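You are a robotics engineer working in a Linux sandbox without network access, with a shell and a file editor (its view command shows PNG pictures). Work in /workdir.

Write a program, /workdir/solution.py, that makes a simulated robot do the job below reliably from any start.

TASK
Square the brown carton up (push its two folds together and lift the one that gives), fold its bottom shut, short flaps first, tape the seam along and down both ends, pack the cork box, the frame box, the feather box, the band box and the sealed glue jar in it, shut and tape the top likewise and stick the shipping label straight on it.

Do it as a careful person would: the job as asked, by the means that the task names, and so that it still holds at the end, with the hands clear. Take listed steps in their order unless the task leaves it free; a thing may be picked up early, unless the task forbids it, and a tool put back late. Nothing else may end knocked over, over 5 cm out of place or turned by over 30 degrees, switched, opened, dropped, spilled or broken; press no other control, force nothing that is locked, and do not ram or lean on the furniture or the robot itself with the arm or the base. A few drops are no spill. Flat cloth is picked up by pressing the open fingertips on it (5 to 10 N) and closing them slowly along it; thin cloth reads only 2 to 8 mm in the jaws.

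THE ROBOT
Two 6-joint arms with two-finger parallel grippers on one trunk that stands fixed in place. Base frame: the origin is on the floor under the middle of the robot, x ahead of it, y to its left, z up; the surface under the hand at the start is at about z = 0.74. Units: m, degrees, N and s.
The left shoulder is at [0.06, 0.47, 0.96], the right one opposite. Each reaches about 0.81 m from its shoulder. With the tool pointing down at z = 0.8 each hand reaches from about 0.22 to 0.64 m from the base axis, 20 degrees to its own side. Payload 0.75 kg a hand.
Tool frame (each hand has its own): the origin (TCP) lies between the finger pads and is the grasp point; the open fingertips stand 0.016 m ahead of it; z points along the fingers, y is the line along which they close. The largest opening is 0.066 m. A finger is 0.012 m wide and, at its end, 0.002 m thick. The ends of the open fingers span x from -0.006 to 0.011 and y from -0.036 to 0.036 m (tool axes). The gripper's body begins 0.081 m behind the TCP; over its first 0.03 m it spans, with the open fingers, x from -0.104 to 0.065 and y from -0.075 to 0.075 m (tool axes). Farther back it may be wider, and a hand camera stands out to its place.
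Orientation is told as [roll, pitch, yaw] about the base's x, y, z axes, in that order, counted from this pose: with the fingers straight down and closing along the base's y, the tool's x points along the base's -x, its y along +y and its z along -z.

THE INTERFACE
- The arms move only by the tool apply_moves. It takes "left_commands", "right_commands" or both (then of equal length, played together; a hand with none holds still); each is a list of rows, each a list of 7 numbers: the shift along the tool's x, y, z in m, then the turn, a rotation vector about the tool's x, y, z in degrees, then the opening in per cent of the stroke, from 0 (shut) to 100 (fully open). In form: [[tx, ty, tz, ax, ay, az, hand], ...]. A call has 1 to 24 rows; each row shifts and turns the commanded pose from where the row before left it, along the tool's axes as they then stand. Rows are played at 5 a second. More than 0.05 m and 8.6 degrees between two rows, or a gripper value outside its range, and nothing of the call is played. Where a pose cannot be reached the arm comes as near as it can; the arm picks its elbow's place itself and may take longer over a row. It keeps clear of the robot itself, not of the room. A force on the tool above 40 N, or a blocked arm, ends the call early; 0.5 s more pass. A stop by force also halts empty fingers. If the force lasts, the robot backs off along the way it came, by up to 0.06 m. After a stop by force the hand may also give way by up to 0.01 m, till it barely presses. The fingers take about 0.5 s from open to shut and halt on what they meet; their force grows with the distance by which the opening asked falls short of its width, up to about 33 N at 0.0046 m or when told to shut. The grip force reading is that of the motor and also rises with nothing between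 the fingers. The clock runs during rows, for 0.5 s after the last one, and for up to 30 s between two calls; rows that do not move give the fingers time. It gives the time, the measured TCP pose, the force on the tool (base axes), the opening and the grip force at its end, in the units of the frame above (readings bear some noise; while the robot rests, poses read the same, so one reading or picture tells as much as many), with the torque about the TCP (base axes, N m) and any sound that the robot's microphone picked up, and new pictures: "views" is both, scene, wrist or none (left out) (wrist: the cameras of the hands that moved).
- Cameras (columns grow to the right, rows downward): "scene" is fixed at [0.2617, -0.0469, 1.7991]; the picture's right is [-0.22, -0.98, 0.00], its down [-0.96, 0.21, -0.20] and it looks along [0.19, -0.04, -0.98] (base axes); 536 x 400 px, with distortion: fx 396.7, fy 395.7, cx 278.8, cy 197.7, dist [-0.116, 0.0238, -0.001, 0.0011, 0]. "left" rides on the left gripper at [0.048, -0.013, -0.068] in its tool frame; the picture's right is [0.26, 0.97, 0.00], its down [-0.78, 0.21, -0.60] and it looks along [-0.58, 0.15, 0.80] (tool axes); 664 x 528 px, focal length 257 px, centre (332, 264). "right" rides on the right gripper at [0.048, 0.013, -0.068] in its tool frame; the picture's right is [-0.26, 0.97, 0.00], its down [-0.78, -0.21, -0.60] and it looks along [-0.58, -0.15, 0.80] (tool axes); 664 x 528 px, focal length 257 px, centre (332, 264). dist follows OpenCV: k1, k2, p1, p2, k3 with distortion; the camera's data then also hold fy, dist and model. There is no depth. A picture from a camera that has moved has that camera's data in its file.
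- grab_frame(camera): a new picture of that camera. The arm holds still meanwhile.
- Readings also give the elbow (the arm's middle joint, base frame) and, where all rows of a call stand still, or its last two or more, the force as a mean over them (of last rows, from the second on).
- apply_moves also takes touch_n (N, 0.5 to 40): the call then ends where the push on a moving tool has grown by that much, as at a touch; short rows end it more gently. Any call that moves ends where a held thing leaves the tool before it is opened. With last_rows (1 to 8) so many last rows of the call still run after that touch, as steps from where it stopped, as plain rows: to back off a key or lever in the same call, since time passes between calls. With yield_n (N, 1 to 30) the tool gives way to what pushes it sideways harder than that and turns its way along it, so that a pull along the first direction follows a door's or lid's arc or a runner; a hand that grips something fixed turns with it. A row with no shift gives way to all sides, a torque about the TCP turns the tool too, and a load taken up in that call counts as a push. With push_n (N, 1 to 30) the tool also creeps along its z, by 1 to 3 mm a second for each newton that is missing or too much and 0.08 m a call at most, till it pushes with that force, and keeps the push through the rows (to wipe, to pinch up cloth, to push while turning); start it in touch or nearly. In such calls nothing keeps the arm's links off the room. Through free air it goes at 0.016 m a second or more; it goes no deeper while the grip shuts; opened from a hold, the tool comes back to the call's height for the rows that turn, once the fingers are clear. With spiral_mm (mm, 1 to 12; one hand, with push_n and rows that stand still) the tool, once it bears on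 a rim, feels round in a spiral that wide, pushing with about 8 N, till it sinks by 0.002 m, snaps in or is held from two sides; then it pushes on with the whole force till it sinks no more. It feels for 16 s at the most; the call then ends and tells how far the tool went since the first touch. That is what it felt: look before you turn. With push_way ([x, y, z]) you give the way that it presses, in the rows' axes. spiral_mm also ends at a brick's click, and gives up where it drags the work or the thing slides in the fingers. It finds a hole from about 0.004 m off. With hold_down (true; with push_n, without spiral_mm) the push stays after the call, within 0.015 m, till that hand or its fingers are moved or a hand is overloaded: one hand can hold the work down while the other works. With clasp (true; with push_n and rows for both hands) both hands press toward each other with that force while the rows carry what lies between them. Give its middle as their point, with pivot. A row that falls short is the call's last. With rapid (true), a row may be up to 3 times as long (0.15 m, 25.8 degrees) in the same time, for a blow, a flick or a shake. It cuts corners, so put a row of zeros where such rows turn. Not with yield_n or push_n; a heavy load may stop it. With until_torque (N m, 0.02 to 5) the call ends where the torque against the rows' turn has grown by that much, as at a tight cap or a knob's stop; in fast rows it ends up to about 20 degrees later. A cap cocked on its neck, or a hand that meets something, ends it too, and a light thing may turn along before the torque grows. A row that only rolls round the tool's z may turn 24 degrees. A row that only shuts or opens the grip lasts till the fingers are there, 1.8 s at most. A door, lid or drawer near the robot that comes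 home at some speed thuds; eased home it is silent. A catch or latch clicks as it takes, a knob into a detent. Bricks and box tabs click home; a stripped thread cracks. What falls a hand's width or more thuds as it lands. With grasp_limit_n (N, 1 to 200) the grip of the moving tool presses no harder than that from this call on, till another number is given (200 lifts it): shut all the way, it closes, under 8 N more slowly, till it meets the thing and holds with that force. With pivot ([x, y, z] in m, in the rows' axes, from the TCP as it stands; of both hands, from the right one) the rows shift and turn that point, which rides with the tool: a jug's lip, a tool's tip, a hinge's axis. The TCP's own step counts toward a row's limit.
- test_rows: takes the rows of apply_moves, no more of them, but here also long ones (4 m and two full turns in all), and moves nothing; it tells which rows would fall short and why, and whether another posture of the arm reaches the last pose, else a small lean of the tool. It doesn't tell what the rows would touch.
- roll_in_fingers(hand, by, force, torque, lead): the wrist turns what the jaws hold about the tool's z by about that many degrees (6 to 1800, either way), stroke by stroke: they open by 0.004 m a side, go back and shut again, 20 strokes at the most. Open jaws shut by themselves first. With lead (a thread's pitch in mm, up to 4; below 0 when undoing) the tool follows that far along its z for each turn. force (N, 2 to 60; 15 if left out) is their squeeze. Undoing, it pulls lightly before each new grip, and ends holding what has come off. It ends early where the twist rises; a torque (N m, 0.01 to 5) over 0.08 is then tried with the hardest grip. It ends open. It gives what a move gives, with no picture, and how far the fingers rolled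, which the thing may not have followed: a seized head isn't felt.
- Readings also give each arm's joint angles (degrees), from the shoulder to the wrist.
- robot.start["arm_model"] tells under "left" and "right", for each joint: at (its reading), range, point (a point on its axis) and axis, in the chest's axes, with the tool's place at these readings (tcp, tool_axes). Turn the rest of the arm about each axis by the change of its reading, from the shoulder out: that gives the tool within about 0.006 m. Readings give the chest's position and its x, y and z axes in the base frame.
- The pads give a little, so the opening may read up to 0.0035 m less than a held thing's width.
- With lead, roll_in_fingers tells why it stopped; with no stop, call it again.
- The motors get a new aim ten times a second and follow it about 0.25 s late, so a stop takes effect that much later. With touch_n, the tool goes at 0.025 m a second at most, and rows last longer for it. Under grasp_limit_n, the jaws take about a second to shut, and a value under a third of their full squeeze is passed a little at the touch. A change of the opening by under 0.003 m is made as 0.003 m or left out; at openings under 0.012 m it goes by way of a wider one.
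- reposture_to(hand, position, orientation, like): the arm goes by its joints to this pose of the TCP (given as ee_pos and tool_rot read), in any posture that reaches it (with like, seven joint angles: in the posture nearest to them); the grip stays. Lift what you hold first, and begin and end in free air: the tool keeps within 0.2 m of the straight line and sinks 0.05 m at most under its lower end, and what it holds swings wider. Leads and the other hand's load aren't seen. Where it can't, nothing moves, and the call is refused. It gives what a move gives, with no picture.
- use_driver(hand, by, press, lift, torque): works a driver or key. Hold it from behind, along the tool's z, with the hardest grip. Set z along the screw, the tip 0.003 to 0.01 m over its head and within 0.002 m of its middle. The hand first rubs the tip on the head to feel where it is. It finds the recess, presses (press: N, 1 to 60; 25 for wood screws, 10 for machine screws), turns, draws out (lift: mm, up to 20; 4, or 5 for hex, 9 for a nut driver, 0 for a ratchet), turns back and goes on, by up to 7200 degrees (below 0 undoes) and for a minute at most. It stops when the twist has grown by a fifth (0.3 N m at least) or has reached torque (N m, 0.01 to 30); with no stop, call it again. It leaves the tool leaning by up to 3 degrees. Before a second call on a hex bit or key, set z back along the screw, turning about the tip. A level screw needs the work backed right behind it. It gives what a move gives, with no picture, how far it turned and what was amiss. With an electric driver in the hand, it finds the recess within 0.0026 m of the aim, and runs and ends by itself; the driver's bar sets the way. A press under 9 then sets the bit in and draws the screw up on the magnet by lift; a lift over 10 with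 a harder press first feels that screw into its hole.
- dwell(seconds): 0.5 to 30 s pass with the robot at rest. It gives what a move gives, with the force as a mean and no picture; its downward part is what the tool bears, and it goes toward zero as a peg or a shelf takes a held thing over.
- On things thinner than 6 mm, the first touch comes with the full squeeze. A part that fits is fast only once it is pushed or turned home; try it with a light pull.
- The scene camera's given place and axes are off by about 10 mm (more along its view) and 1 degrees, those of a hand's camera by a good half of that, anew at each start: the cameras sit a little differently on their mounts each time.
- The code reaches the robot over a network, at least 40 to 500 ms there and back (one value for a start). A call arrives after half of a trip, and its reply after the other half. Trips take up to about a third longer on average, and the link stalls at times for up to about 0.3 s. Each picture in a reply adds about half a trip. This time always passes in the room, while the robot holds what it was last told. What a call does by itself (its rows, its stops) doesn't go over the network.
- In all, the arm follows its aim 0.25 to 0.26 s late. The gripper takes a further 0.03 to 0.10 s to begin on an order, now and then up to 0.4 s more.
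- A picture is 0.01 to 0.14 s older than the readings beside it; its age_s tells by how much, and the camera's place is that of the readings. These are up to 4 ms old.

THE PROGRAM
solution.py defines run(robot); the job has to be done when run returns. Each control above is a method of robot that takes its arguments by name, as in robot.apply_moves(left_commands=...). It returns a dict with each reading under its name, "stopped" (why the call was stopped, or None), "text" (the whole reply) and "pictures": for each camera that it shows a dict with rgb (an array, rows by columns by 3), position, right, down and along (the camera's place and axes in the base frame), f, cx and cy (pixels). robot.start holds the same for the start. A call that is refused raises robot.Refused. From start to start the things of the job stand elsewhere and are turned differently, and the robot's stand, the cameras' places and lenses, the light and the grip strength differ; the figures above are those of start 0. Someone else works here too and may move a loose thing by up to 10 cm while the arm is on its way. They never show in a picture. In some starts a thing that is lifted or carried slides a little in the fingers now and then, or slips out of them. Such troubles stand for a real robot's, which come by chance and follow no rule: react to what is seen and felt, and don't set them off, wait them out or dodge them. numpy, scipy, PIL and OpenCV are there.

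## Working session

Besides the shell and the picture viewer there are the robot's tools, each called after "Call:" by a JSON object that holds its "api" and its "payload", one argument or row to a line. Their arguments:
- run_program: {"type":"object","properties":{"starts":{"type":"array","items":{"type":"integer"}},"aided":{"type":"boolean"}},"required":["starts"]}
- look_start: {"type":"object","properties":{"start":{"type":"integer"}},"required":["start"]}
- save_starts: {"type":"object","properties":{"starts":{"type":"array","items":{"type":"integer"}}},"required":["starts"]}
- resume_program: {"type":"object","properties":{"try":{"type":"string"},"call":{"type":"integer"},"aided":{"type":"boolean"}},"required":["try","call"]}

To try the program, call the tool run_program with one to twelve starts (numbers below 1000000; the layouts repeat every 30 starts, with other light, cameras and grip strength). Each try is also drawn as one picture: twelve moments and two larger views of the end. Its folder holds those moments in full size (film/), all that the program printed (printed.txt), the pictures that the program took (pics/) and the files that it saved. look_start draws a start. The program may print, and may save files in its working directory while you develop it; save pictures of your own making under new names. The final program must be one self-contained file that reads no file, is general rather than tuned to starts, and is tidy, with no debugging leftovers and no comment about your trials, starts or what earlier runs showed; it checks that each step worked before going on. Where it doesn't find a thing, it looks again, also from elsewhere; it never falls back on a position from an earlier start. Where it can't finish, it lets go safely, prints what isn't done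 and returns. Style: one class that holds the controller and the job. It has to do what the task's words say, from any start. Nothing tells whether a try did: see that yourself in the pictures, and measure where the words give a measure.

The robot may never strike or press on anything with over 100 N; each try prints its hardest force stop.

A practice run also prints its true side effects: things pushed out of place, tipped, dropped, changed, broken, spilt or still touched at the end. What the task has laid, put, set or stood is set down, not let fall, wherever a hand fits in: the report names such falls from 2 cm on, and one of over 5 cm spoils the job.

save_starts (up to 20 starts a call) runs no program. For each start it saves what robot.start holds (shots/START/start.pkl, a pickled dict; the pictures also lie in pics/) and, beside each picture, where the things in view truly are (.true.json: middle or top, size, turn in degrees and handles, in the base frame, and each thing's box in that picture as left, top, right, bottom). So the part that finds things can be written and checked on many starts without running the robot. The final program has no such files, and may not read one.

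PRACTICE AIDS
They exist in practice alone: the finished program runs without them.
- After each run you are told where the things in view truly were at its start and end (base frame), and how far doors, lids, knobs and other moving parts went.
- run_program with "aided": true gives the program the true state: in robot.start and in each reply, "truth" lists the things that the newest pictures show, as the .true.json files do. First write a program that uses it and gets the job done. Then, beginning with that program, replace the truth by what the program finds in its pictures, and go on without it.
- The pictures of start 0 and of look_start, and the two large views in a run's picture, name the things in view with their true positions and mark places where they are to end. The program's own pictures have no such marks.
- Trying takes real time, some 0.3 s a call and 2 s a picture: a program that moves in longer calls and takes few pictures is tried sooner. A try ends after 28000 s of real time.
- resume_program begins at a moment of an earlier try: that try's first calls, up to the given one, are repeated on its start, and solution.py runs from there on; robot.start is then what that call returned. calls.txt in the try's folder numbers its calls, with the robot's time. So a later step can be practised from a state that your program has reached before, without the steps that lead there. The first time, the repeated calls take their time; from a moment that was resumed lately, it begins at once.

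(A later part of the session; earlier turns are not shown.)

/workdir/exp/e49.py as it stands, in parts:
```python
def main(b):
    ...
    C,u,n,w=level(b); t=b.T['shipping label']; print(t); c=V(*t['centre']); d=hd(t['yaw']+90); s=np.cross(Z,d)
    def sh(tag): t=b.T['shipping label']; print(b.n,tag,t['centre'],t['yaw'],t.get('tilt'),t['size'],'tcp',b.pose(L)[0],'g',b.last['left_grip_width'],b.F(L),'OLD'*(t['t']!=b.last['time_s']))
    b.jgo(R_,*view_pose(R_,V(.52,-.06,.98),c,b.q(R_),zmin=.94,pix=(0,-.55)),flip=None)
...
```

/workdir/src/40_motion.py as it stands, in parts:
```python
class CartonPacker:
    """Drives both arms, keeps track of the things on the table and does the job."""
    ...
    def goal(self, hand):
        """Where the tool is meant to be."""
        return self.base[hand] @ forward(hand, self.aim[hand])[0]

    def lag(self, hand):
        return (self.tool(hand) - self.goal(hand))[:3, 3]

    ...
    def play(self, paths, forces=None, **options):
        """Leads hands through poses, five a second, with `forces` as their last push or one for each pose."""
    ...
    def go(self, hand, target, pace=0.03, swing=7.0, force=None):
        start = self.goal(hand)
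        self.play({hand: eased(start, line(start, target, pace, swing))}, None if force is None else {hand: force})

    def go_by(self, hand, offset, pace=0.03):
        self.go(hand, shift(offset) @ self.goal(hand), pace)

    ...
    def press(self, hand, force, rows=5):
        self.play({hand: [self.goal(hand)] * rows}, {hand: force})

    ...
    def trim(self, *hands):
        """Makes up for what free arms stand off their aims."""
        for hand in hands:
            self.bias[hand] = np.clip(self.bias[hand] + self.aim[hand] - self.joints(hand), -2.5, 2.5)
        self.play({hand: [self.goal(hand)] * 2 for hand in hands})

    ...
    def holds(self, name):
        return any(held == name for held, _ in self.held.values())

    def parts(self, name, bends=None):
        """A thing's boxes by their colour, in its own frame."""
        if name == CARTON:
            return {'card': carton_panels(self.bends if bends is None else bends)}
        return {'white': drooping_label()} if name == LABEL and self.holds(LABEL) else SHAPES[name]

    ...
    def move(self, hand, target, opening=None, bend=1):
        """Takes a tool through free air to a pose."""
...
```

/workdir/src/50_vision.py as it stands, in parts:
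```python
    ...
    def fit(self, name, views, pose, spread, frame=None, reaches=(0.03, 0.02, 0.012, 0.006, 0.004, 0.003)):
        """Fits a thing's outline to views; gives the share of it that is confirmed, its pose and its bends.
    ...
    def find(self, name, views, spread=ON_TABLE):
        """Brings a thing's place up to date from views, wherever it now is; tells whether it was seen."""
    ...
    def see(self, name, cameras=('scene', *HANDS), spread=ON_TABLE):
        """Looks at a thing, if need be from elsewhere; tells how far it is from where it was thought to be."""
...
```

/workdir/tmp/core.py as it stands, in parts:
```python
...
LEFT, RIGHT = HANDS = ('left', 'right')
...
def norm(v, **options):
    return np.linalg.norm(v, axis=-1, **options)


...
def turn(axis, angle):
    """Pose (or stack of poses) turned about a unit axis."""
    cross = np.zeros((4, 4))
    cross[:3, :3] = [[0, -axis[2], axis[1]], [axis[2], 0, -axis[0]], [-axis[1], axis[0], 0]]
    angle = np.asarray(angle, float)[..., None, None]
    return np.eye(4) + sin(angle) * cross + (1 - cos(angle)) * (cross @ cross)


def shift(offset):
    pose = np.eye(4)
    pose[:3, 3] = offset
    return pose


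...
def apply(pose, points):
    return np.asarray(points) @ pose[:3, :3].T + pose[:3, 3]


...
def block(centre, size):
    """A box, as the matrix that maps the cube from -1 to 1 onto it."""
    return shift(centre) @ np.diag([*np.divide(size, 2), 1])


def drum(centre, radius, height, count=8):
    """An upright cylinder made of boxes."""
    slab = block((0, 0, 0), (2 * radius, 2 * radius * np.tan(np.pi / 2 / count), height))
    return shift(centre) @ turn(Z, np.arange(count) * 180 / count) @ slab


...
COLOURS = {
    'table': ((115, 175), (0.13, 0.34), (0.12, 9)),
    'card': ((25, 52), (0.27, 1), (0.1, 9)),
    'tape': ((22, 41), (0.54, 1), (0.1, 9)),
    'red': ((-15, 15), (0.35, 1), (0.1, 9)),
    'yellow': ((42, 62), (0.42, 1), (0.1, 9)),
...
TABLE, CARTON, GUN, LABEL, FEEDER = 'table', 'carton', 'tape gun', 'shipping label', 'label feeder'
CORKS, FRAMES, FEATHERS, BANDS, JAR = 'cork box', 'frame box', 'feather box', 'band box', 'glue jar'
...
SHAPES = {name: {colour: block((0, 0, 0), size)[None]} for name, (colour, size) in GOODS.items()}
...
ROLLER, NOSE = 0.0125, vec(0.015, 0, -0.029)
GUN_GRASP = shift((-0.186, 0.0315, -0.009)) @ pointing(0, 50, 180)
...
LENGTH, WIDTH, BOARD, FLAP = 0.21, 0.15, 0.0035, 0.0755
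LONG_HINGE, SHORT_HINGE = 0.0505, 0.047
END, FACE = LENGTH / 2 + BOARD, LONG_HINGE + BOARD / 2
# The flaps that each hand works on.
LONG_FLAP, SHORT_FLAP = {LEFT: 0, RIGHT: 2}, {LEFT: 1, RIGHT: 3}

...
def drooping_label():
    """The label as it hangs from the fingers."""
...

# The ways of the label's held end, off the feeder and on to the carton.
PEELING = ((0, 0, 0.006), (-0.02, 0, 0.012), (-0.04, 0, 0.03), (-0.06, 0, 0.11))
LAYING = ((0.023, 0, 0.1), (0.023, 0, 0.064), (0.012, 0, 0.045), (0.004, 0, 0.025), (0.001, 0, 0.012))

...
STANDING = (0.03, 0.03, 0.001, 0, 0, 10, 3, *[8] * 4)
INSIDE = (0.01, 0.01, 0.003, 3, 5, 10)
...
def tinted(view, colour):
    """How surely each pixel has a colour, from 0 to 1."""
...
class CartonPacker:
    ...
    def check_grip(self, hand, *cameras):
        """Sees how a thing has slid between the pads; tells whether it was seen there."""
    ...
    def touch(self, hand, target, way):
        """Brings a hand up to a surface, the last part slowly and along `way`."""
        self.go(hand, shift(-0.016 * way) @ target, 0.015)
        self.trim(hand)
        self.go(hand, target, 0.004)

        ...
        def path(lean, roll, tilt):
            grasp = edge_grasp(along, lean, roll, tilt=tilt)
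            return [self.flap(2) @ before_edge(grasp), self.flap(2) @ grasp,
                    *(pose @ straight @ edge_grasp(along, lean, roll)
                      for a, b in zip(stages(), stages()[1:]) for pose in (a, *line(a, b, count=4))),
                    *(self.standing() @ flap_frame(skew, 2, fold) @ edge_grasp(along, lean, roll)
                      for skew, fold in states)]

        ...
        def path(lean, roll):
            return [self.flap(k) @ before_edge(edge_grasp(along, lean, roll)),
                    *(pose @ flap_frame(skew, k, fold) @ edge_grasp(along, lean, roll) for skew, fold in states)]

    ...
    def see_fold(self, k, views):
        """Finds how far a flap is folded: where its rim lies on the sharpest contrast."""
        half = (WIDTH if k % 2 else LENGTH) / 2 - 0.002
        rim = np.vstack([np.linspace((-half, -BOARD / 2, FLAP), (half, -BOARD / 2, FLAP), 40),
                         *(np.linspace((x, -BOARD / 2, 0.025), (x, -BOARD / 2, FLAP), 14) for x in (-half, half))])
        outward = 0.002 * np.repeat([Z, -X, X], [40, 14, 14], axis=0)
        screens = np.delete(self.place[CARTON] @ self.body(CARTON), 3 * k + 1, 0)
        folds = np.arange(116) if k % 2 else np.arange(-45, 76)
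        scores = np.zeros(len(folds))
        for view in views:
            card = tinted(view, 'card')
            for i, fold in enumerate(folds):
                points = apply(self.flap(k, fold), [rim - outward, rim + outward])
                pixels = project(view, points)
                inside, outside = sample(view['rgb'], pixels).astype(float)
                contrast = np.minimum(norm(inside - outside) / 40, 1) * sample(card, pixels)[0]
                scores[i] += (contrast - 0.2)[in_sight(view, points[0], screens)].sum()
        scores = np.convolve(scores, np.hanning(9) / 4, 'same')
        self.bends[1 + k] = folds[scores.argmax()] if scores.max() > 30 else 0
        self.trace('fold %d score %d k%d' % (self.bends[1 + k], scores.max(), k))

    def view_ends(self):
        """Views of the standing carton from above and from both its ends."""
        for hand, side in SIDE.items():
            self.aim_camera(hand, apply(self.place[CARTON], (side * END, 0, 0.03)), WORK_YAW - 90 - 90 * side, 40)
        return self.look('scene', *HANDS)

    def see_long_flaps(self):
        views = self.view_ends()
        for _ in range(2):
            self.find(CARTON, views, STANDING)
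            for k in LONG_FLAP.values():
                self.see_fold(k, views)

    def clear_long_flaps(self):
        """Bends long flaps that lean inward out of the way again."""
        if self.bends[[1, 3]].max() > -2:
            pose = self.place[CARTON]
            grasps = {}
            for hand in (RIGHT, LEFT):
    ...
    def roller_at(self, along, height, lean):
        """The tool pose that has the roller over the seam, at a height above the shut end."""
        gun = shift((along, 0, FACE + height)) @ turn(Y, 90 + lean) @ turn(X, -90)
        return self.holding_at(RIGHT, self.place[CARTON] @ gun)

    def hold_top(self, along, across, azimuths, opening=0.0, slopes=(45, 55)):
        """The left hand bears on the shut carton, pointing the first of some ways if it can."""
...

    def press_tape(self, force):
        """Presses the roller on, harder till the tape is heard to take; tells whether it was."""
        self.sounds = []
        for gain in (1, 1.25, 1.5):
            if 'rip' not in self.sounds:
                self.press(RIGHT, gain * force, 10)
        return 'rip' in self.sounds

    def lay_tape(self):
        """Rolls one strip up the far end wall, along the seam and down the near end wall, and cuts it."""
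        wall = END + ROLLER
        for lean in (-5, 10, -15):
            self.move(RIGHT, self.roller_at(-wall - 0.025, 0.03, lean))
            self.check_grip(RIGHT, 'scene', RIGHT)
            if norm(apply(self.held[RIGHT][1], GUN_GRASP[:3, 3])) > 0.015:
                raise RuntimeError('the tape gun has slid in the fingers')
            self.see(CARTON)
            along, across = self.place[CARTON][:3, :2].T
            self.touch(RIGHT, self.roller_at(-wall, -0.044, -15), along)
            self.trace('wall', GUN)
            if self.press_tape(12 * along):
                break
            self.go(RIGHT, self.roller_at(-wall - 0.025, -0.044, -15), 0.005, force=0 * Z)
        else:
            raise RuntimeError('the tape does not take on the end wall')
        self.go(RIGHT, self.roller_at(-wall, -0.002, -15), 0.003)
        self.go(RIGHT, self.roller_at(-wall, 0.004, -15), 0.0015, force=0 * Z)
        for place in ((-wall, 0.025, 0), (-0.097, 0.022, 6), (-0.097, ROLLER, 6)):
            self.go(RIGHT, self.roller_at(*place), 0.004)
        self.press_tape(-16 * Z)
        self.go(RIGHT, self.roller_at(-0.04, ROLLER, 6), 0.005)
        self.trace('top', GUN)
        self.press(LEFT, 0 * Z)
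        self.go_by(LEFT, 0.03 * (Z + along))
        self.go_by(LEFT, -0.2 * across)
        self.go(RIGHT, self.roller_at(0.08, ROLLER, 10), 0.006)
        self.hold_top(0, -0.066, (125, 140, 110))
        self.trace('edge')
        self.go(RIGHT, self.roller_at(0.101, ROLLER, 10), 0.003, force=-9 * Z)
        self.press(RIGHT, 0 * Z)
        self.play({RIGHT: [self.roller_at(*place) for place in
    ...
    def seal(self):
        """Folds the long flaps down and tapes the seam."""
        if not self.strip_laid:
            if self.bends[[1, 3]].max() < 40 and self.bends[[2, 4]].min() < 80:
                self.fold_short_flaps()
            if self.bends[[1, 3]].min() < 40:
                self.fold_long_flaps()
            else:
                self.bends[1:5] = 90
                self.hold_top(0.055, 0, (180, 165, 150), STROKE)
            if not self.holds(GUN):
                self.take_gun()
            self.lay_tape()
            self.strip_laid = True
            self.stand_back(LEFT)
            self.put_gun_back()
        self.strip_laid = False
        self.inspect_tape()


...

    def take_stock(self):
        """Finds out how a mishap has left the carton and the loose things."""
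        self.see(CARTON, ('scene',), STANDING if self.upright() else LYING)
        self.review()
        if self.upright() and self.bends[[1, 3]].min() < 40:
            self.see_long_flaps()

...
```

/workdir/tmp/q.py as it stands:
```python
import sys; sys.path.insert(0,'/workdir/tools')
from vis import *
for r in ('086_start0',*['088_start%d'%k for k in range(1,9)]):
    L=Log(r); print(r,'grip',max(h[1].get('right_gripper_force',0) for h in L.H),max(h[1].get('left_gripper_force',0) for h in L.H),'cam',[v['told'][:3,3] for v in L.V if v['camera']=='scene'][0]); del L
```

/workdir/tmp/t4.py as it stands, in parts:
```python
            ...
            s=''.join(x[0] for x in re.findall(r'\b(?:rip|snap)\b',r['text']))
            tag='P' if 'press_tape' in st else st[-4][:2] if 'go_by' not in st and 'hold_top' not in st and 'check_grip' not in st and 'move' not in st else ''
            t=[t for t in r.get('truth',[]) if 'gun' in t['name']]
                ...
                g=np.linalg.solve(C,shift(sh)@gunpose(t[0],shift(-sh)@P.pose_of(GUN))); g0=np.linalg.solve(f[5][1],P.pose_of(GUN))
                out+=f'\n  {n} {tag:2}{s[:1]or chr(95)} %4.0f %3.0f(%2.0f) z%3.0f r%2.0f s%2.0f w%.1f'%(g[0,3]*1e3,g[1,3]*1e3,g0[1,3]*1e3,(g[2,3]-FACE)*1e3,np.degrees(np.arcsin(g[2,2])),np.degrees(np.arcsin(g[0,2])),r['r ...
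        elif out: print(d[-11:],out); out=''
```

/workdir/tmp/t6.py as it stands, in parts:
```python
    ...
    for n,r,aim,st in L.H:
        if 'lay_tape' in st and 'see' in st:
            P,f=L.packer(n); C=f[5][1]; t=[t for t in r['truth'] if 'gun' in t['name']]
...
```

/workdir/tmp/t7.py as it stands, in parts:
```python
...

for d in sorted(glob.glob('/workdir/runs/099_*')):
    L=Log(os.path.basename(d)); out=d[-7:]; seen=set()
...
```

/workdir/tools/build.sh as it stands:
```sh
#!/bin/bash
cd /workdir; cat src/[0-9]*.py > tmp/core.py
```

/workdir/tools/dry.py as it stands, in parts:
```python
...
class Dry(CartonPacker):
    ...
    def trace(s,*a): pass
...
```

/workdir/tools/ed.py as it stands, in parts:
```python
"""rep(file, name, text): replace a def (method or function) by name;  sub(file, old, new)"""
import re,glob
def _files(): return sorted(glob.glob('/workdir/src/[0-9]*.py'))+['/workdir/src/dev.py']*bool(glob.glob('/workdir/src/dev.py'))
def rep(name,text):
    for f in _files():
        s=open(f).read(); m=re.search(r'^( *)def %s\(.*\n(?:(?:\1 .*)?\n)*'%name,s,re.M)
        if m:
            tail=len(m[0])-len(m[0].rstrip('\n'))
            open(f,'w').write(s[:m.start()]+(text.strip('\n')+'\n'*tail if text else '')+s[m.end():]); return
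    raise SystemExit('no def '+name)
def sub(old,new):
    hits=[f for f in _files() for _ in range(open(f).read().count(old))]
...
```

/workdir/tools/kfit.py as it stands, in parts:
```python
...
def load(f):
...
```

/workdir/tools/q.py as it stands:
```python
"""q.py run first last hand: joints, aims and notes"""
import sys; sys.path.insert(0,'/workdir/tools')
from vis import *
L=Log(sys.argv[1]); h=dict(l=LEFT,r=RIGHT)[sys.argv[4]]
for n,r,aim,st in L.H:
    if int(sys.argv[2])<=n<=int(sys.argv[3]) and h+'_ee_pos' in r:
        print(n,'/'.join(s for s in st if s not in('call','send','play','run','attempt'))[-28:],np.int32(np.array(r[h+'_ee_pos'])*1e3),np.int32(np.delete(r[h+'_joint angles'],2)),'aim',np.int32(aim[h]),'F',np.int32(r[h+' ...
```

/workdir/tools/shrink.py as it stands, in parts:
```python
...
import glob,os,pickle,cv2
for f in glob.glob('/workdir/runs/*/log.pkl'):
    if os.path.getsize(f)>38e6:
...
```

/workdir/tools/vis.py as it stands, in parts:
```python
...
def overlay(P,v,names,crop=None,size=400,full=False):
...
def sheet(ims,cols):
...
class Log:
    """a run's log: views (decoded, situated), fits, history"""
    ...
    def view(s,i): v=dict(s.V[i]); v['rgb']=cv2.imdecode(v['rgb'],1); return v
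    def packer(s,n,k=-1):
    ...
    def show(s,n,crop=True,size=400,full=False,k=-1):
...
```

```bash
cd /workdir && cat > tmp/e.py <<'E'
import sys; sys.path.insert(0,'/workdir/tools')
from ed import *
sub('''

# The ways of the label's held end''','''

# In the fingers the label droops, and the gun shows the tape that runs from its roll round its roller.
HELD_SHAPES = {**SHAPES, LABEL: {'white': drooping_label()}, GUN: {
    'tape': np.array([*SHAPES[GUN]['tape'], *drum((0, 0, 0), ROLLER, 0.049, 4),
                      shift((-0.028, 0.051, 0)) @ turn(Z, -48.7) @ block((0, 0, 0), (0.114, 0.0004, 0.049))]),
    'red': SHAPES[GUN]['red'],
    None: np.array([shift((-0.09, 0.03, -0.0275)) @ turn(Z, -18) @ block((0, 0, 0), (0.2, 0.035, 0.003))]),
}}
# The ways of the label's held end''')
sub("return {'white': drooping_label()} if name == LABEL and self.holds(LABEL) else SHAPES[name]","return (HELD_SHAPES if self.holds(name) else SHAPES)[name]")
rep('press_tape','''
    def press_tape(self, force):
        """Presses the roller on an end wall, harder till the tape is heard to take; tells whether it was."""
        self.sounds = []
        for gain in (1, 1.25, 1.5):
            if 'rip' not in self.sounds:
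                self.press(RIGHT, gain * force, 10)
        return 'rip' in self.sounds

    def sight_gun(self):
        """Sees, looking along the seam, how the gun has swung in the fingers."""
        self.check_grip(RIGHT, 'scene', LEFT)
        if norm(apply(self.held[RIGHT][1], GUN_GRASP[:3, 3])) > 0.015:
            raise RuntimeError('the tape gun has slid in the fingers')

    def tape_far_end(self):
        """Starts the strip on the far end wall and rolls it up to the edge."""
        for lean in (-5, 10, -15):
            self.move(RIGHT, self.roller_at(-ON_WALL - 0.025, 0.03, lean))
            self.sight_gun()
            self.see(CARTON)
            along = self.place[CARTON][:3, 0]
            self.touch(RIGHT, self.roller_at(-ON_WALL, -0.044, -15), along)
            self.trace('wall', GUN)
            if self.press_tape(12 * along):
                break
            self.go(RIGHT, self.roller_at(-ON_WALL - 0.025, -0.044, -15), 0.005, force=0 * Z)
        else:
            raise RuntimeError('the tape does not take on the end wall')
        self.go(RIGHT, self.roller_at(-ON_WALL, -0.002, -15), 0.003)
        self.go(RIGHT, self.roller_at(-ON_WALL, 0.004, -15), 0.0015, force=0 * Z)
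        self.go(RIGHT, self.roller_at(-ON_WALL, 0.025, 0), 0.004)

    def tape_seam(self):
        """Rolls the strip along the seam; the left hand holds the flaps shut till the tape does."""
        along, across = self.place[CARTON][:3, :2].T
        self.sounds = []
        for start, push in ((-0.097, 16), (-0.08, 20)):
            if 'rip' not in self.sounds:
                self.press(RIGHT, 0 * Z, 2)
                self.go(RIGHT, self.roller_at(start, 0.024, 6), 0.004)
                self.check_grip(RIGHT, 'scene', LEFT)
                for height in (0.02, ROLLER):
                    self.go(RIGHT, self.roller_at(start, height, 6), 0.004)
                self.press(RIGHT, -push * Z, 10)
                self.trace('top', GUN)
                self.go(RIGHT, self.roller_at(-0.04, ROLLER, 6), 0.005)
                self.trace('top', GUN)
        self.press(LEFT, 0 * Z)
        self.go_by(LEFT, 0.03 * (Z + along))
        self.go_by(LEFT, -0.2 * across)
        self.go(RIGHT, self.roller_at(0.08, ROLLER, 10), 0.006)
        self.hold_top(0, -0.066, (125, 140, 110))
        self.trace('edge')
        self.go(RIGHT, self.roller_at(0.101, ROLLER, 10), 0.003, force=-9 * Z)
        self.press(RIGHT, 0 * Z)

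    def tape_near_end(self):
        """Rolls the strip down the near end wall and tips the gun to cut it."""
        along = self.place[CARTON][:3, 0]
        self.play({RIGHT: [self.roller_at(*place) for place in
                           np.linspace((0.101, ROLLER + 0.002, 10), (ON_WALL + 0.012, ROLLER + 0.005, 61), 15)]})
        for height in (-0.016, -0.024):  # Any higher, the roller catches on the wall's edge.
            self.go(RIGHT, self.roller_at(ON_WALL + 0.008, height + 0.001, 61), 0.004, force=0 * Z)
            self.trim(RIGHT)
            self.go(RIGHT, self.roller_at(ON_WALL, height, 61), 0.003)
            self.press_tape(-10 * along)
            self.trace('near', GUN)
            self.go(RIGHT, self.roller_at(ON_WALL, -0.049, 61), 0.003)
            if self.lag(RIGHT)[2] < 0.01:
                break
        for lean in range(37, 15, -5):
            if self.sounds[-1:] != ['snap']:
                self.go(RIGHT, self.roller_at(ON_WALL, -0.049, lean), swing=3)
        self.go(RIGHT, shift(0.03 * along) @ self.goal(RIGHT), 0.015, force=0 * Z)
        self.go_by(RIGHT, 0.08 * Z)
''')
rep('lay_tape','''
    def lay_tape(self):
        self.tape_far_end()
        self.tape_seam()
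        self.tape_near_end()
        self.strip_laid = True
''')
sub("            self.lay_tape()\n            self.strip_laid = True\n","            self.lay_tape()\n")
sub("END, FACE = LENGTH / 2 + BOARD, LONG_HINGE + BOARD / 2\n","END, FACE = LENGTH / 2 + BOARD, LONG_HINGE + BOARD / 2\nON_WALL = END + ROLLER\n")
E
python3 tmp/e.py; tools/build.sh; python3 tools/q.py 099_start19 470 483 r | cut -c1-170; sed 's/ *$//' runs/099_start19/printed.txt | awk '/STEP 11/,/STEP 12/' | cut -c1-170 | head -14;  python3 tools/q.py 099_start19 563 575 r | cut -c1-170
```

```text
470 e/see/aim_camera/move/travel [336 -89 985] [ 56   6 101  -8  45   9] aim [ 54   5 100  -2  46   9] F [-4 -5  0]
471 pick/see/see/look/look [335 -89 985] [ 56   6 101  -8  45   9] aim [ 54   5 100  -2  46   9] F [-4 -6 -1]
472 see/see/park/move/travel [ 302 -609 1046] [-25 -15 109  -5  85 -27] aim [-27 -16 109   0  87 -27] F [ 7 -2  2]
473 e/see/aim_camera/move/travel [ 397 -376  979] [  7 -11 121  17  51 -51] aim [  5 -11 120  23  53 -51] F [1 0 3]
474 pick/see/see/look/look [ 397 -376  977] [  7 -10 121  17  51 -51] aim [  5 -11 120  23  53 -51] F [-1  0  2]
475 see/see/park/move/travel [ 301 -609 1046] [-26 -15 109  -5  85 -27] aim [-27 -16 109   0  87 -27] F [ 0  0 -5]
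477 pack/pick/move/travel [ 476  -63 1012] [ 54  25  75 -39  53  51] aim [ 66  39  76 -25  49  62] F [-6 -8 -2]
478 pack/pick/move/travel [340  33 848] [ 68  39  77 -31  47  62] aim [ 66  39  76 -25  49  62] F [1 3 2]
479 pick/see/see/look/look [340  33 848] [ 68  39  77 -31  47  62] aim [ 66  39  76 -25  49  62] F [0 3 2]
480 pack/pick/go [340  34 816] [ 68  42  77 -32  44  65] aim [ 66  42  76 -27  46  64] F [0 0 1]
481 pack/pick/trim [342  35 818] [ 68  43  76 -33  45  66] aim [ 66  42  76 -27  46  64] F [-3 -9  0]
482 pick/see/see/look/look [342  35 818] [ 68  43  76 -33  45  66] aim [ 66  42  76 -27  46  64] F [-2 -7  1]
483 /clear_hand/park/move/travel [342  35 818] [ 68  43  76 -33  45  66] aim [ 66  42  76 -27  46  65] F [-2 -7  2]
STEP 11 fold the short top flaps call 563 21:38:38 cpu 78 pics 199
  564 see carto sh0.70 x1 d3 at 381,-190,794/-80 nz90 err -3,-2,-1/0.2 sq 88(92) fb90 lb90 rb90 ft-28 bt-29
  566 see carto sh0.68 x1 d4 at 381,-190,794/-80 nz90 err -0,-2,-1/0.5 sq 88(91) bb90 rb90 bt-29 ft-28
  573 see carto sh0.76 x1 d5 at 378,-191,794/-80 nz90 err -0,-1,-1/-0.8 sq 88(92) bb90 rb90 bt-32 ft-28
  580 see carto sh0.68 x1 d2 at 378,-191,794/-80 nz90 err -1,-2,-1/-0.3 sq 88(92) bb90 rb90 bt-32 ft-28
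  587 see carto sh0.62 x1 d1 at 378,-191,794/-80 nz90 err -2,-3,-1/-0.2 sq 88(92) bb90 rb90 bt-32 ft-28
Mishap: the right hand does not get hold of the flap.
  592 MISHAP fold_short_flaps:1701 shift_carton:1598 take_flap:1482 at 378,-191,794/-80 nz90 err -2,-3,-1/-0.2 sq 88(92) bb90 rb90 bt-32 ft-28 r e-2,-1,-0 F-1,0,-5
  595 see carto sh0.73 x1 d9 at 378,-191,794/-80 nz90 err -10,-3,-1/-0.1 sq 88(92) bt-32
  601 fold 0 score 21 k0 at 378,-191,794/-80 nz90 err -2,-2,-2/-0.1 sq 88(92) bt-32 l e-1,-2,2 F-1,4,1 r e1,1,-3 F-7,2,0
  601 fold 0 score 26 k2 at 378,-191,794/-80 nz90 err -2,-2,-2/-0.1 sq 88(92) bt-32 l e-1,-2,2 F-1,4,1 r e1,1,-3 F-7,2,0
  601 fold -24 score 45 k0 at 378,-191,794/-80 nz90 err -1,-3,-1/-0.3 sq 88(93) bt-32 l e-1,-2,2 F-1,4,1 r e1,1,-3 F-7,2,0
  601 fold 0 score 25 k2 at 378,-191,794/-80 nz90 err -1,-3,-1/-0.3 sq 88(93) bt-32 l e-1,-2,2 F-1,4,1 r e1,1,-3 F-7,2,0
  602 see carto sh0.63 x1 d3 at 378,-191,794/-80 nz90 err -3,-2,-2/-0.3 sq 88(92) bt-32
563 pack/stow/go_by/go [ 406 -179 1004] [ 45  10  89 -13  68  34] aim [43 10 88 -7 69 34] F [ 0  0 -4]
564 hort_flaps/see/see/look/look [ 406 -178 1005] [ 45  10  89 -13  68  34] aim [43 10 88 -7 69 34] F [ 0 -1 -4]
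565 carton/take_flap/move/travel [ 299 -217  938] [ 40  -5 121  13  51 107] aim [ 38  -5 121  19  53 106] F [5 4 1]
566 take_flap/see/see/look/look [ 299 -217  938] [ 40  -5 121  13  51 107] aim [ 38  -5 121  19  53 106] F [5 5 1]
567 ps/shift_carton/take_flap/go [ 311 -215  882] [ 37   5 120  18  48 100] aim [ 35   5 120  24  50 100] F [-3 -2  2]
568 /shift_carton/take_flap/trim [ 307 -217  883] [ 37   5 120  18  49 100] aim [ 35   5 120  24  50 100] F [ 2  1 -4]
569 /shift_carton/take_flap/grip [ 307 -217  883] [ 37   5 120  18  49 100] aim [ 35   5 120  24  50 100] F [ 0  0 -3]
570 on/take_flap/leave_flap/grip [ 307 -217  883] [ 37   5 120  19  50 100] aim [ 35   5 120  24  50 100] F [ 1  1 -4]
571 ake_flap/leave_flap/go_by/go [ 311 -219  933] [ 37   0 115  16  58 105] aim [ 35   0 115  21  59 104] F [ 0  0 -5]
572 carton/take_flap/move/travel [ 313 -218  936] [ 37   0 115  15  59 105] aim [ 35   0 114  21  61 105] F [ 0  0 -4]
573 take_flap/see/see/look/look [ 313 -218  936] [ 37   0 115  15  59 105] aim [ 35   0 114  21  61 105] F [ 0  0 -5]
574 ps/shift_carton/take_flap/go [ 313 -216  877] [ 35  11 114  20  58 102] aim [ 33  10 114  26  60 102] F [-5 -3  1]
575 /shift_carton/take_flap/trim [ 312 -216  883] [ 35  10 114  20  59 103] aim [ 33  10 114  26  60 102] F [ 1  0 -3]
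```

```bash
cd /workdir && python3 - <<'E'
import sys; sys.path.insert(0,'/workdir/tools')
from vis import *
for d in sorted(glob.glob('/workdir/runs/099_*')):
    L=Log(os.path.basename(d)); o=d[-7:]
    for n,r,aim,st in L.H:
        if st[-5:-3]==['take_flap','grip']:
            o+=' %d:%.1f/%.1f'%(n,r['left_grip_width']*1e3,r['right_grip_width']*1e3)
    print(re.sub(r'\d\d\.\d','-',o))
L=Log('099_start19')
for f in L.F:
    if 455<=f[0]<=476: print(f[0],f[1],f[2],f[3][0][:3,3],'%.2f'%f[5][0],f[5][1][:3,3])
sheet(L.show(566,False,500)+L.show(573,False,500)[1:],3)
E
```

```text
_start1 230:0.0/2.4 243:2.4/2.4 265:-/2.4 287:2.4/- 422:-/2.7 435:2.4/2.4 677:-/2.4 688:-/2.4 711:2.4/-
start12 154:0.0/2.8 167:2.5/2.5 189:-/2.5 212:2.5/- 349:-/3.2 361:2.5/2.5 594:-/2.5 605:-/2.5 628:2.5/-
start13 198:0.0/2.9 210:2.6/2.6 232:-/2.6 254:2.6/- 392:-/3.2 404:2.3/2.6
start14 151:0.0/2.7 164:2.5/2.5 186:-/2.5 205:2.5/- 227:-/2.5 250:2.5/- 389:-/3.6 401:2.5/2.5 646:-/2.5 657:-/2.5 680:2.5/-
start15 168:0.0/2.7 180:2.3/2.3 202:-/2.3 226:2.3/- 249:-/2.3 272:2.3/- 410:-/3.1 422:2.3/2.3 644:-/2.3 655:-/2.3 677:2.3/-
start17 113:0.0/2.6 126:2.3/2.4 148:-/2.4 171:2.3/-
start18 112:0.0/2.9 125:2.2/2.5 147:-/2.5 169:2.2/- 331:-/2.9 343:2.2/2.5 606:-/2.5 617:-/2.5 639:2.5/-
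start19 99:0.0/2.6 111:2.6/2.6 133:-/2.6 156:2.2/- 294:-/2.9 306:2.2/2.6 569:-/0.0 576:-/0.0 583:-/0.0 590:-/0.0 609:-/2.6 619:-/2.6 641:2.2/-
start20 123:0.0/2.6 136:2.4/2.4 158:-/2.4 180:2.4/- 317:-/2.9 329:2.4/2.4 570:-/2.4 581:-/2.4 604:2.4/-
start38 146:0.0/2.5 158:2.5/2.3 180:-/2.3 203:2.3/- 225:-/2.3 249:-/2.3 399:-/3.0 411:2.3/2.3 653:-/2.3 664:-/2.3 687:2.3/-
457 glue jar [156, 157] [0.348 0.02  0.761] 0.53 [0.35  0.021 0.761]
457 glue jar [156, 157] [0.36  0.025 0.761] 0.52 [0.351 0.021 0.761]
457 glue jar [156, 157] [0.78  0.525 0.761] 0.46 [0.782 0.526 0.761]
457 glue jar [156, 157] [0.59  0.245 0.761] 0.48 [0.596 0.244 0.761]
457 glue jar [156, 157] [0.205 0.04  0.761] 0.02 [0.201 0.045 0.761]
457 glue jar [156, 157] [ 0.225 -0.39   0.761] 0.11 [ 0.222 -0.384  0.761]
457 glue jar [156, 157] [ 0.225 -0.49   0.761] 0.27 [ 0.223 -0.482  0.761]
460 glue jar [158] [0.35  0.021 0.761] 0.46 [0.35  0.02  0.761]
460 glue jar [158] [0.365 0.025 0.761] 0.45 [0.353 0.021 0.761]
460 glue jar [158] [ 0.655 -0.03   0.761] 0.12 [ 0.677 -0.025  0.761]
460 glue jar [158] [0.625 0.    0.761] 0.34 [0.672 0.005 0.761]
460 glue jar [158] [0.665 0.01  0.761] 0.00 [0.665 0.01  0.761]
460 glue jar [158] [0.325 0.025 0.761] 0.17 [0.337 0.028 0.761]
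460 glue jar [158] [ 0.615 -0.04   0.761] 0.23 [ 0.625 -0.047  0.761]
475 glue jar [159, 160, 161, 162, 163] [0.35  0.021 0.761] 0.77 [0.349 0.019 0.761]
476 tape gun [164] [ 0.61  -0.497  0.771] 0.73 [ 0.61  -0.497  0.771]
476 shipping label [164] [0.6   0.191 0.817] 0.95 [0.6   0.191 0.817]
476 frame box [164] [0.493 0.193 0.762] 0.53 [0.493 0.193 0.762]
476 glue jar [164] [0.349 0.019 0.761] 0.76 [0.349 0.019 0.761]
```

View /workdir/tmp/a.png

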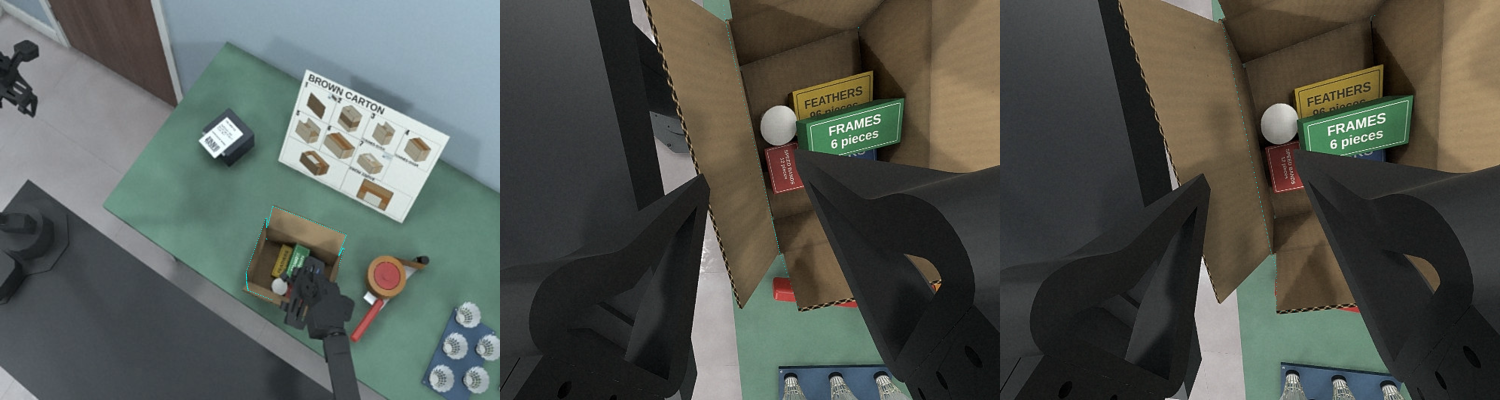

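```bash
cd /workdir && python3 - <<'E'
import sys; sys.path.insert(0,'/workdir/tools')
from vis import *
for d in sorted(glob.glob('/workdir/runs/099_*')):
    L=Log(os.path.basename(d)); o=d[-7:]; m=pickle.load(open(d+'/marks.pkl','rb'))
    if 6 not in m: continue
    for f in L.F:
        if f[1]==CARTON and m[6][1]<=f[0]<=(m[11][1]+12 if 11 in m else 0):
            T=L.V[f[2][0]]['truth']; t=[T.get(f'brown carton {k} top flap',{}).get('now',np.nan) for k in ('front','back')]
            o+=' | %d %.2f %.0f,%.0f'%(f[0],f[5][0],f[5][2][1],f[5][2][3])
    print(o,t)
L=Log('099_start19'); P,f=L.packer(566); V=[L.view(i) for i in f[2]]
P.trace=lambda *a:print(a)
P.see_fold(2,V); P.see_fold(2,V[1:])
P,f=L.packer(601); W=[L.view(i) for i in f[2]]
sheet([cv2.resize(x,(500,400)) for v in (V[1],W[1],W[2]) for x in (v['rgb'],)]+[cv2.resize(np.uint8(np.dstack([tinted(v,'card')]*3)*255),(500,400)) for v in (V[1],W[1],W[2])],3)
E
```

```text
_start1 | 445 0.92 -26,-28 | 481 0.87 -27,-28 | 525 0.85 -27,-28 | 570 0.81 -26,-29 | 617 0.81 -26,-28 | 662 0.82 -26,-28 | 672 0.76 -26,-28 | 674 0.86 -25,-29 | 682 0.86 -25,-30 [-27.6, -28.4]
start12 | 371 0.89 -26,-29 | 408 0.87 -29,-27 | 430 0.86 -29,-27 | 475 0.76 -25,-30 | 534 0.69 -24,-30 | 579 0.73 -23,-32 | 589 0.74 -27,-27 | 591 0.77 -26,-28 | 599 0.73 -27,-29 [-28.5, -28.7]
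start13 [-28.5, -28.7]
start14 | 411 0.88 -27,-27 | 448 0.88 -28,-26 | 493 0.75 -29,-26 | 539 0.87 -27,-27 | 586 0.89 -27,-27 | 630 0.81 -27,-28 | 640 0.72 -28,-27 | 643 0.80 -26,-28 | 651 0.84 -28,-27 [-28.5, -27.7]
start15 | 432 0.92 -25,-29 | 447 0.93 -27,-29 | 490 0.92 -27,-29 | 536 0.89 -25,-30 | 583 0.89 -26,-30 | 629 0.90 -27,-29 | 639 0.85 -26,-29 | 641 0.84 -26,-29 | 649 0.83 -26,-29 [-27.8, -28.8]
start18 | 353 0.91 -25,-29 | 410 0.84 -26,-29 | 454 0.82 -26,-30 | 499 0.79 -24,-31 | 546 0.83 -24,-31 | 591 0.82 -27,-28 | 601 0.73 -26,-28 | 603 0.80 -25,-30 | 611 0.81 -25,-29 [-27.1, -29.3]
start19 | 316 0.81 -26,-30 | 330 0.73 -27,-28 | 375 0.73 -27,-27 | 421 0.78 -27,-28 | 486 0.75 -26,-28 | 492 0.71 0,0 | 492 0.49 2,-17 | 492 0.10 0,0 | 492 0.04 0,0 | 492 0.08 0,0 | 492 0.16 0,-3 | 492 0.07 -4,0 | 492 0.15 -8,5 | 508 0.59 -1,-7 | 508 0.07 0,0 | 508 0.10 0,0 | 508 0.13 0,0 | 508 0.20 -1,0 | 508 0.02 0,0 | 508 0.10 -1,0 | 554 0.58 -3,-4 | 554 0.09 1,-5 | 554 0.11 -1,-6 | 554 0.23 -1,-2 | 554 0.14 -6,-7 | 554 0.16 -1,-4 | 554 0.20 -2,-2 | 564 0.70 -29,-4 | 566 0.68 -25,3 | 573 0.76 -25,11 [-27.8, -31.9]
start20 | 339 0.88 -27,-28 | 374 0.79 -27,-28 | 418 0.71 -27,-28 | 462 0.72 -25,-33 | 511 0.75 -25,-34 | 555 0.74 -27,-28 | 565 0.71 -29,-28 | 567 0.77 -26,-29 | 575 0.80 -27,-29 [-29.1, -28.9]
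start38 | 421 0.92 -27,-29 | 457 0.74 -26,-27 | 500 0.69 -26,-26 | 545 0.81 -25,-32 | 592 0.81 -26,-31 | 637 0.75 -26,-31 | 647 0.74 -27,-30 | 650 0.91 -25,-30 | 658 0.88 -28,-31 [-28.5, -30.1]
('fold 0 score 18 k2',)
('fold 0 score 19 k2',)
```

View /workdir/tmp/a.png

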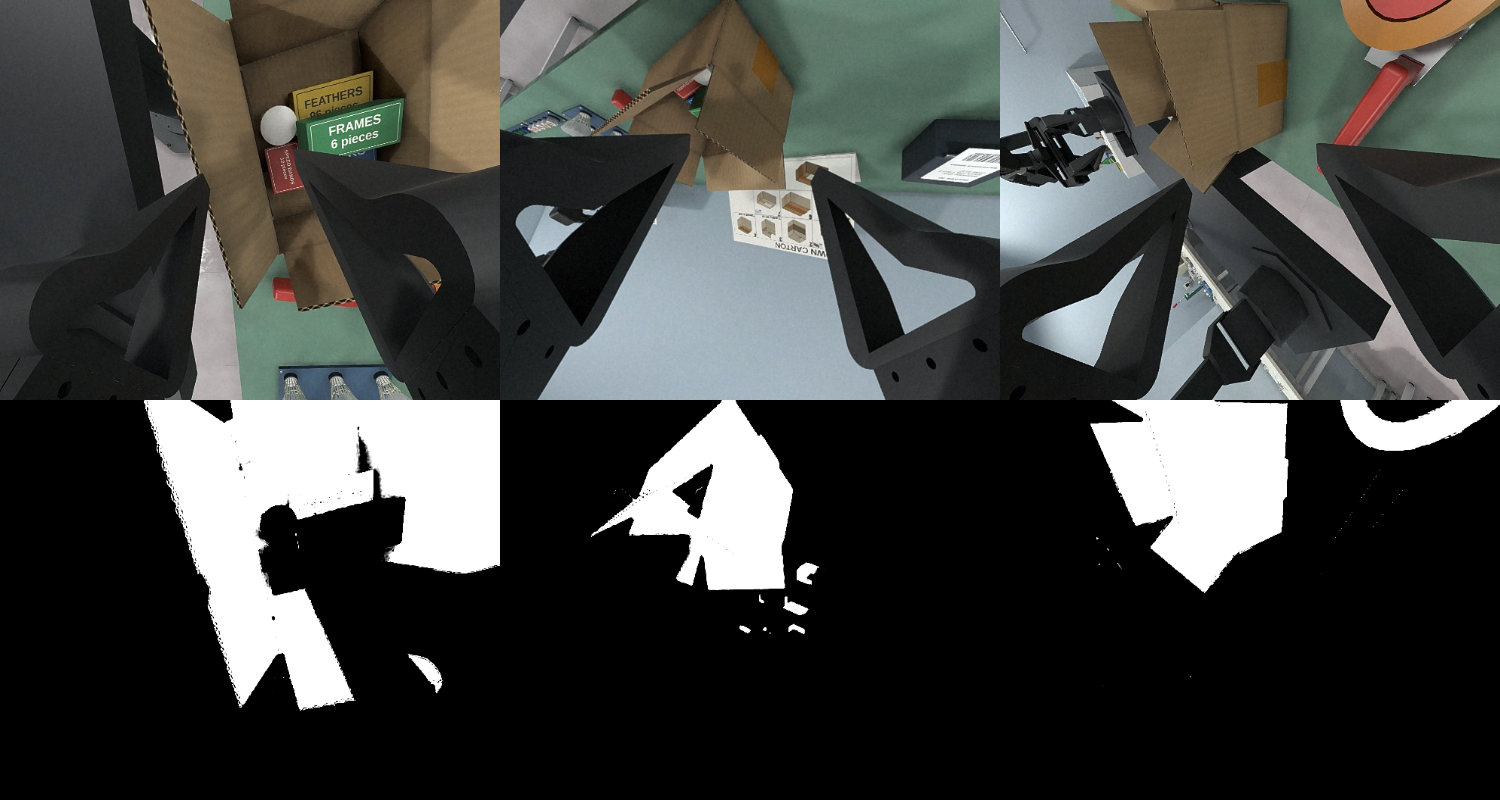

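```bash
cd /workdir && ls runs/*/log.pkl | tr '\n' ' '; cat > tmp/t8.py <<'E'
import sys; sys.path.insert(0,'/workdir/tools')
from vis import *
for d in sorted(glob.glob('/workdir/runs/*/log.pkl')):
    d=os.path.dirname(d); L=Log(os.path.basename(d))
    for n,r,aim,st in L.H:
        if 'view_ends' in st and 'look' in st:
            P,f=L.packer(n); V=[L.view(i) for i in f[2]]
            T=V[0]['truth']; t=[T.get(f'brown carton {k} {e} flap',{}).get('now',np.nan) for e in ('top','bottom') for k in ('front','back')]
            if not any(5<abs(x)<80 for x in t) and 'take_stock' not in st: continue
            P.bends[[1,3]]=10; o=''
            for k in (0,2,0):
                fits=[]
                for P.bends[1+k] in (P.bends[1+k],-30,0,25,50):
                    fits.append(P.fit(CARTON,V,P.place[CARTON],STANDING))
                o+=' |'+' '.join('%.2f:%.0f'%(x[0],x[2][1+k]) for x in fits)
                _,P.place[CARTON],P.bends=max(fits,key=first)
            print(d[-11:],n,t,P.bends[[1,3]].round(),o[o.index('|',5):])
E
python3 tmp/t8.py | cut -c1-200
```

```text
runs/009_start0/log.pkl runs/010_start0/log.pkl runs/011_start0/log.pkl runs/012_start0/log.pkl runs/013_start0/log.pkl runs/014_start0/log.pkl runs/015_start0/log.pkl runs/016_start0/log.pkl runs/017_start0/log.pkl runs/018_start0/log.pkl runs/019_start0/log.pkl runs/020_start0/log.pkl runs/021_start0/log.pkl runs/022_start0/log.pkl runs/023_start0/log.pkl runs/024_start0/log.pkl runs/025_start0/log.pkl runs/026_start0/log.pkl runs/027_start0/log.pkl runs/028_start0/log.pkl runs/029_start0/log.pkl runs/030_start0/log.pkl runs/031_start0/log.pkl runs/032_start0/log.pkl runs/033_start0/log.pkl runs/034_start0/log.pkl runs/035_start0/log.pkl runs/036_start0/log.pkl runs/037_start0/log.pkl runs/038_start0/log.pkl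 runs/039_start0/log.pkl runs/040_start0/log.pkl runs/041_start0/log.pkl runs/042_start0/log.pkl runs/043_start0/log.pkl runs/044_start0/log.pkl runs/045_start0/log.pkl runs/046_start0/log.pkl runs/047_start0/log.pkl runs/048_start0/log.pkl runs/049_start0/log.pkl runs/050_start0/log.pkl runs/051_start0/log.pkl runs/052_start0/log.pkl runs/053_start0/log.pkl runs/054_start0/log.pkl runs/055_start0/log.pkl runs/056_start0/log.pkl runs/057_start0/log.pkl runs/058_start0/log.pkl runs/060_start0/log.pkl runs/061_start0/log.pkl runs/062_start0/log.pkl runs/063_start0/log.pkl runs/064_start0/log.pkl runs/065_start0/log.pkl runs/066_start0/log.pkl runs/067_start0/log.pkl runs/068_start0/log.pkl runs/069_start0/log.pkl runs/070_start0/log.pkl runs/071_start0/log.pkl runs/072_start0/log.pkl runs/073_start0/log.pkl runs/074_start0/log.pkl runs/074_start7/log.pkl runs/075_start0/log.pkl runs/076_start0/log.pkl runs/076_start1/log.pkl runs/076_start28/log.pkl runs/077_start28/log.pkl runs/078_start0/log.pkl runs/079_start0/log.pkl runs/080_start0/log.pkl runs/080_start1/log.pkl runs/080_start28/log.pkl runs/080_start7/log.pkl runs/081_start0/log.pkl runs/082_start0/log.pkl runs/083_start0/log.pkl runs/084_start0/log.pkl runs/086_start0/log.pkl runs/087_start0/log.pkl runs/088_start1/log.pkl runs/088_start2/log.pkl runs/088_start6/log.pkl runs/089_start3/log.pkl runs/090_start0/log.pkl runs/091_start1/log.pkl runs/091_start6/log.pkl runs/093_start7/log.pkl runs/094_start7/log.pkl runs/095_start0/log.pkl runs/096_start0/log.pkl runs/096_start13/log.pkl runs/096_start6/log.pkl runs/097_start13/log.pkl runs/097_start14/log.pkl runs/097_start38/log.pkl runs/098_start11/log.pkl runs/099_start1/log.pkl runs/099_start12/log.pkl runs/099_start13/log.pkl runs/099_start14/log.pkl runs/099_start15/log.pkl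 runs/099_start17/log.pkl runs/099_start18/log.pkl runs/099_start19/log.pkl runs/099_start20/log.pkl runs/099_start38/log.pkl Traceback (most recent call last):
  File "/workdir/tmp/t8.py", line 4, in <module>
    d=os.path.dirname(d); L=Log(os.path.basename(d))
                            ~~~^^^^^^^^^^^^^^^^^^^^^
  File "/workdir/tools/vis.py", line 24, in __init__
    s.d=glob.glob(f'/workdir/runs/{run}')[0]; s.V,s.F,s.H=pickle.load(open(s.d+'/log.pkl','rb'))
                                              ^^^^^^^^^^^
ValueError: not enough values to unpack (expected 3, got 2)
```

```bash
cd /workdir && sed -i "s#runs/\*/log#runs/09[5-9]*/log#" tmp/t8.py; python3 tmp/t8.py 2>&1 | cut -c1-200 | head -30
```

```text
098_start11 741 [-7.6, 5.8, nan, nan] [-7.  5.] |0.84:5 0.81:-27 0.84:5 0.76:26 0.77:51 |0.84:-7 0.83:-7 0.84:-7 0.73:24 0.77:52
/099_start1 808 [53.7, 50.5, nan, nan] [53. 50.] |0.75:25 0.66:-30 0.71:4 0.87:49 0.87:50 |0.88:53 0.64:-15 0.64:1 0.68:35 0.88:53
099_start13 561 [nan, -28.9, nan, nan] [-26. -27.] |0.70:15 0.81:-27 0.71:-17 0.73:30 0.74:50 |0.81:-26 0.81:-26 0.62:1 0.76:19 0.80:54
099_start13 587 [-26.8, -28.9, nan, nan] [-26. -27.] |0.71:15 0.82:-27 0.70:-15 0.72:30 0.74:50 |0.82:-26 0.82:-26 0.65:3 0.75:23 0.78:50
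099_start13 599 [nan, -28.9, nan, nan] [51.  1.] |0.44:2 0.40:-18 0.43:1 0.41:25 0.44:50 |0.44:51 0.37:-34 0.41:-1 0.41:24 0.44:51
099_start19 492 [nan, -29.1, nan, nan] [ 53. -27.] |0.60:13 0.72:-28 0.61:-13 0.64:28 0.66:50 |0.72:-27 0.70:-27 0.58:1 0.68:24 0.72:53
099_start19 601 [nan, -31.9, nan, nan] [-26. -31.] |0.64:14 0.75:-31 0.64:-16 0.68:30 0.69:50 |0.75:-26 0.75:-26 0.74:-26 0.71:23 0.75:55
```

```bash
cd /workdir && cat > tmp/e.py <<'E'
import sys; sys.path.insert(0,'/workdir/tools')
from ed import *
rep('see_long_flaps','''
    def see_long_flaps(self):
        """Finds how the long flaps stand; one that leans in shows less of its outline, so it has to fit better."""
        views = self.view_ends()
        self.find(CARTON, views, STANDING)
        for k in (1, 3, 1):
            fits = []
            for fold in (self.bends[k], -30, 0, 25, 50):
                self.bends[k] = fold
                fits.append(self.fit(CARTON, views, self.place[CARTON], STANDING))
            _, self.place[CARTON], self.bends = max(fits, key=lambda found: found[0] - 0.0004 * found[2][k])
''')
sub('''        """Finds how far a flap is folded: where its rim lies on the sharpest contrast."""
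        half = (WIDTH if k % 2 else LENGTH) / 2 - 0.002
''','''        """Finds how far a short flap is folded: where its rim lies on the sharpest contrast."""
        half = WIDTH / 2 - 0.002
''')
sub('''        folds = np.arange(116) if k % 2 else np.arange(-45, 76)
        scores = np.zeros(len(folds))
''','''        scores = np.zeros(116)
''')
sub("for i, fold in enumerate(folds):","for fold in range(len(scores)):")
sub("scores[i] += (contrast","scores[fold] += (contrast")
sub("folds[scores.argmax()] if","scores.argmax() if")
E
python3 tmp/e.py; tools/build.sh; cat > tmp/t9.py <<'E'
import sys; sys.path.insert(0,'/workdir/tools')
from vis import *
ims=[]
R=[((-180, 360), (-1, s), (v, 9)) for s,v in ((.12,.36),(.12,.25),(.16,.25),(.19,.22))]
for d in sorted(glob.glob('/workdir/runs/099*/log.pkl')):
    d=os.path.dirname(d); L=Log(os.path.basename(d)); seen=set(); o=d[-7:]
    for f in L.F:
        key=''.join(L.V[i]['camera'][0] for i in f[2])+str(f[3][1][0])
        if f[1]==JAR and f[0]>60 and key not in seen:
            seen.add(key); P=CartonPacker.__new__(CartonPacker); P.__dict__.update(pickle.loads(f[6])); P.reply=[h for h in L.H if h[0]<=f[0]][-1][1]
            o+=' |'+key.split('0')[0][:2]+'h'*P.holds(JAR)+'i'*(f[3][1]==INSIDE)
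            for r in R:
                COLOURS['white']=r; s,p,_=P.fit(JAR,[L.view(i) for i in f[2]],*f[3],**f[4]); o+=' %d'%(100*s)
            if f[5][0]<.6 and len(ims)<8: v=L.view(f[2][0]); ims.append(overlay(P,v,[JAR],True,300))
    print(o)
sheet(ims,4)
E
python3 tmp/t9.py | cut -c1-200
```

```text
Traceback (most recent call last):
  File "/workdir/tmp/t9.py", line 11, in <module>
    o+=' |'+key.split('0')[0][:2]+'h'*P.holds(JAR)+'i'*(f[3][1]==INSIDE)
                                                   ~~~^^~~~~~~~~~~~~~~~~
numpy._core._exceptions._UFuncNoLoopError: ufunc 'multiply' did not contain a loop with signature matching types (dtype('<U1'), dtype('bool')) -> None
```

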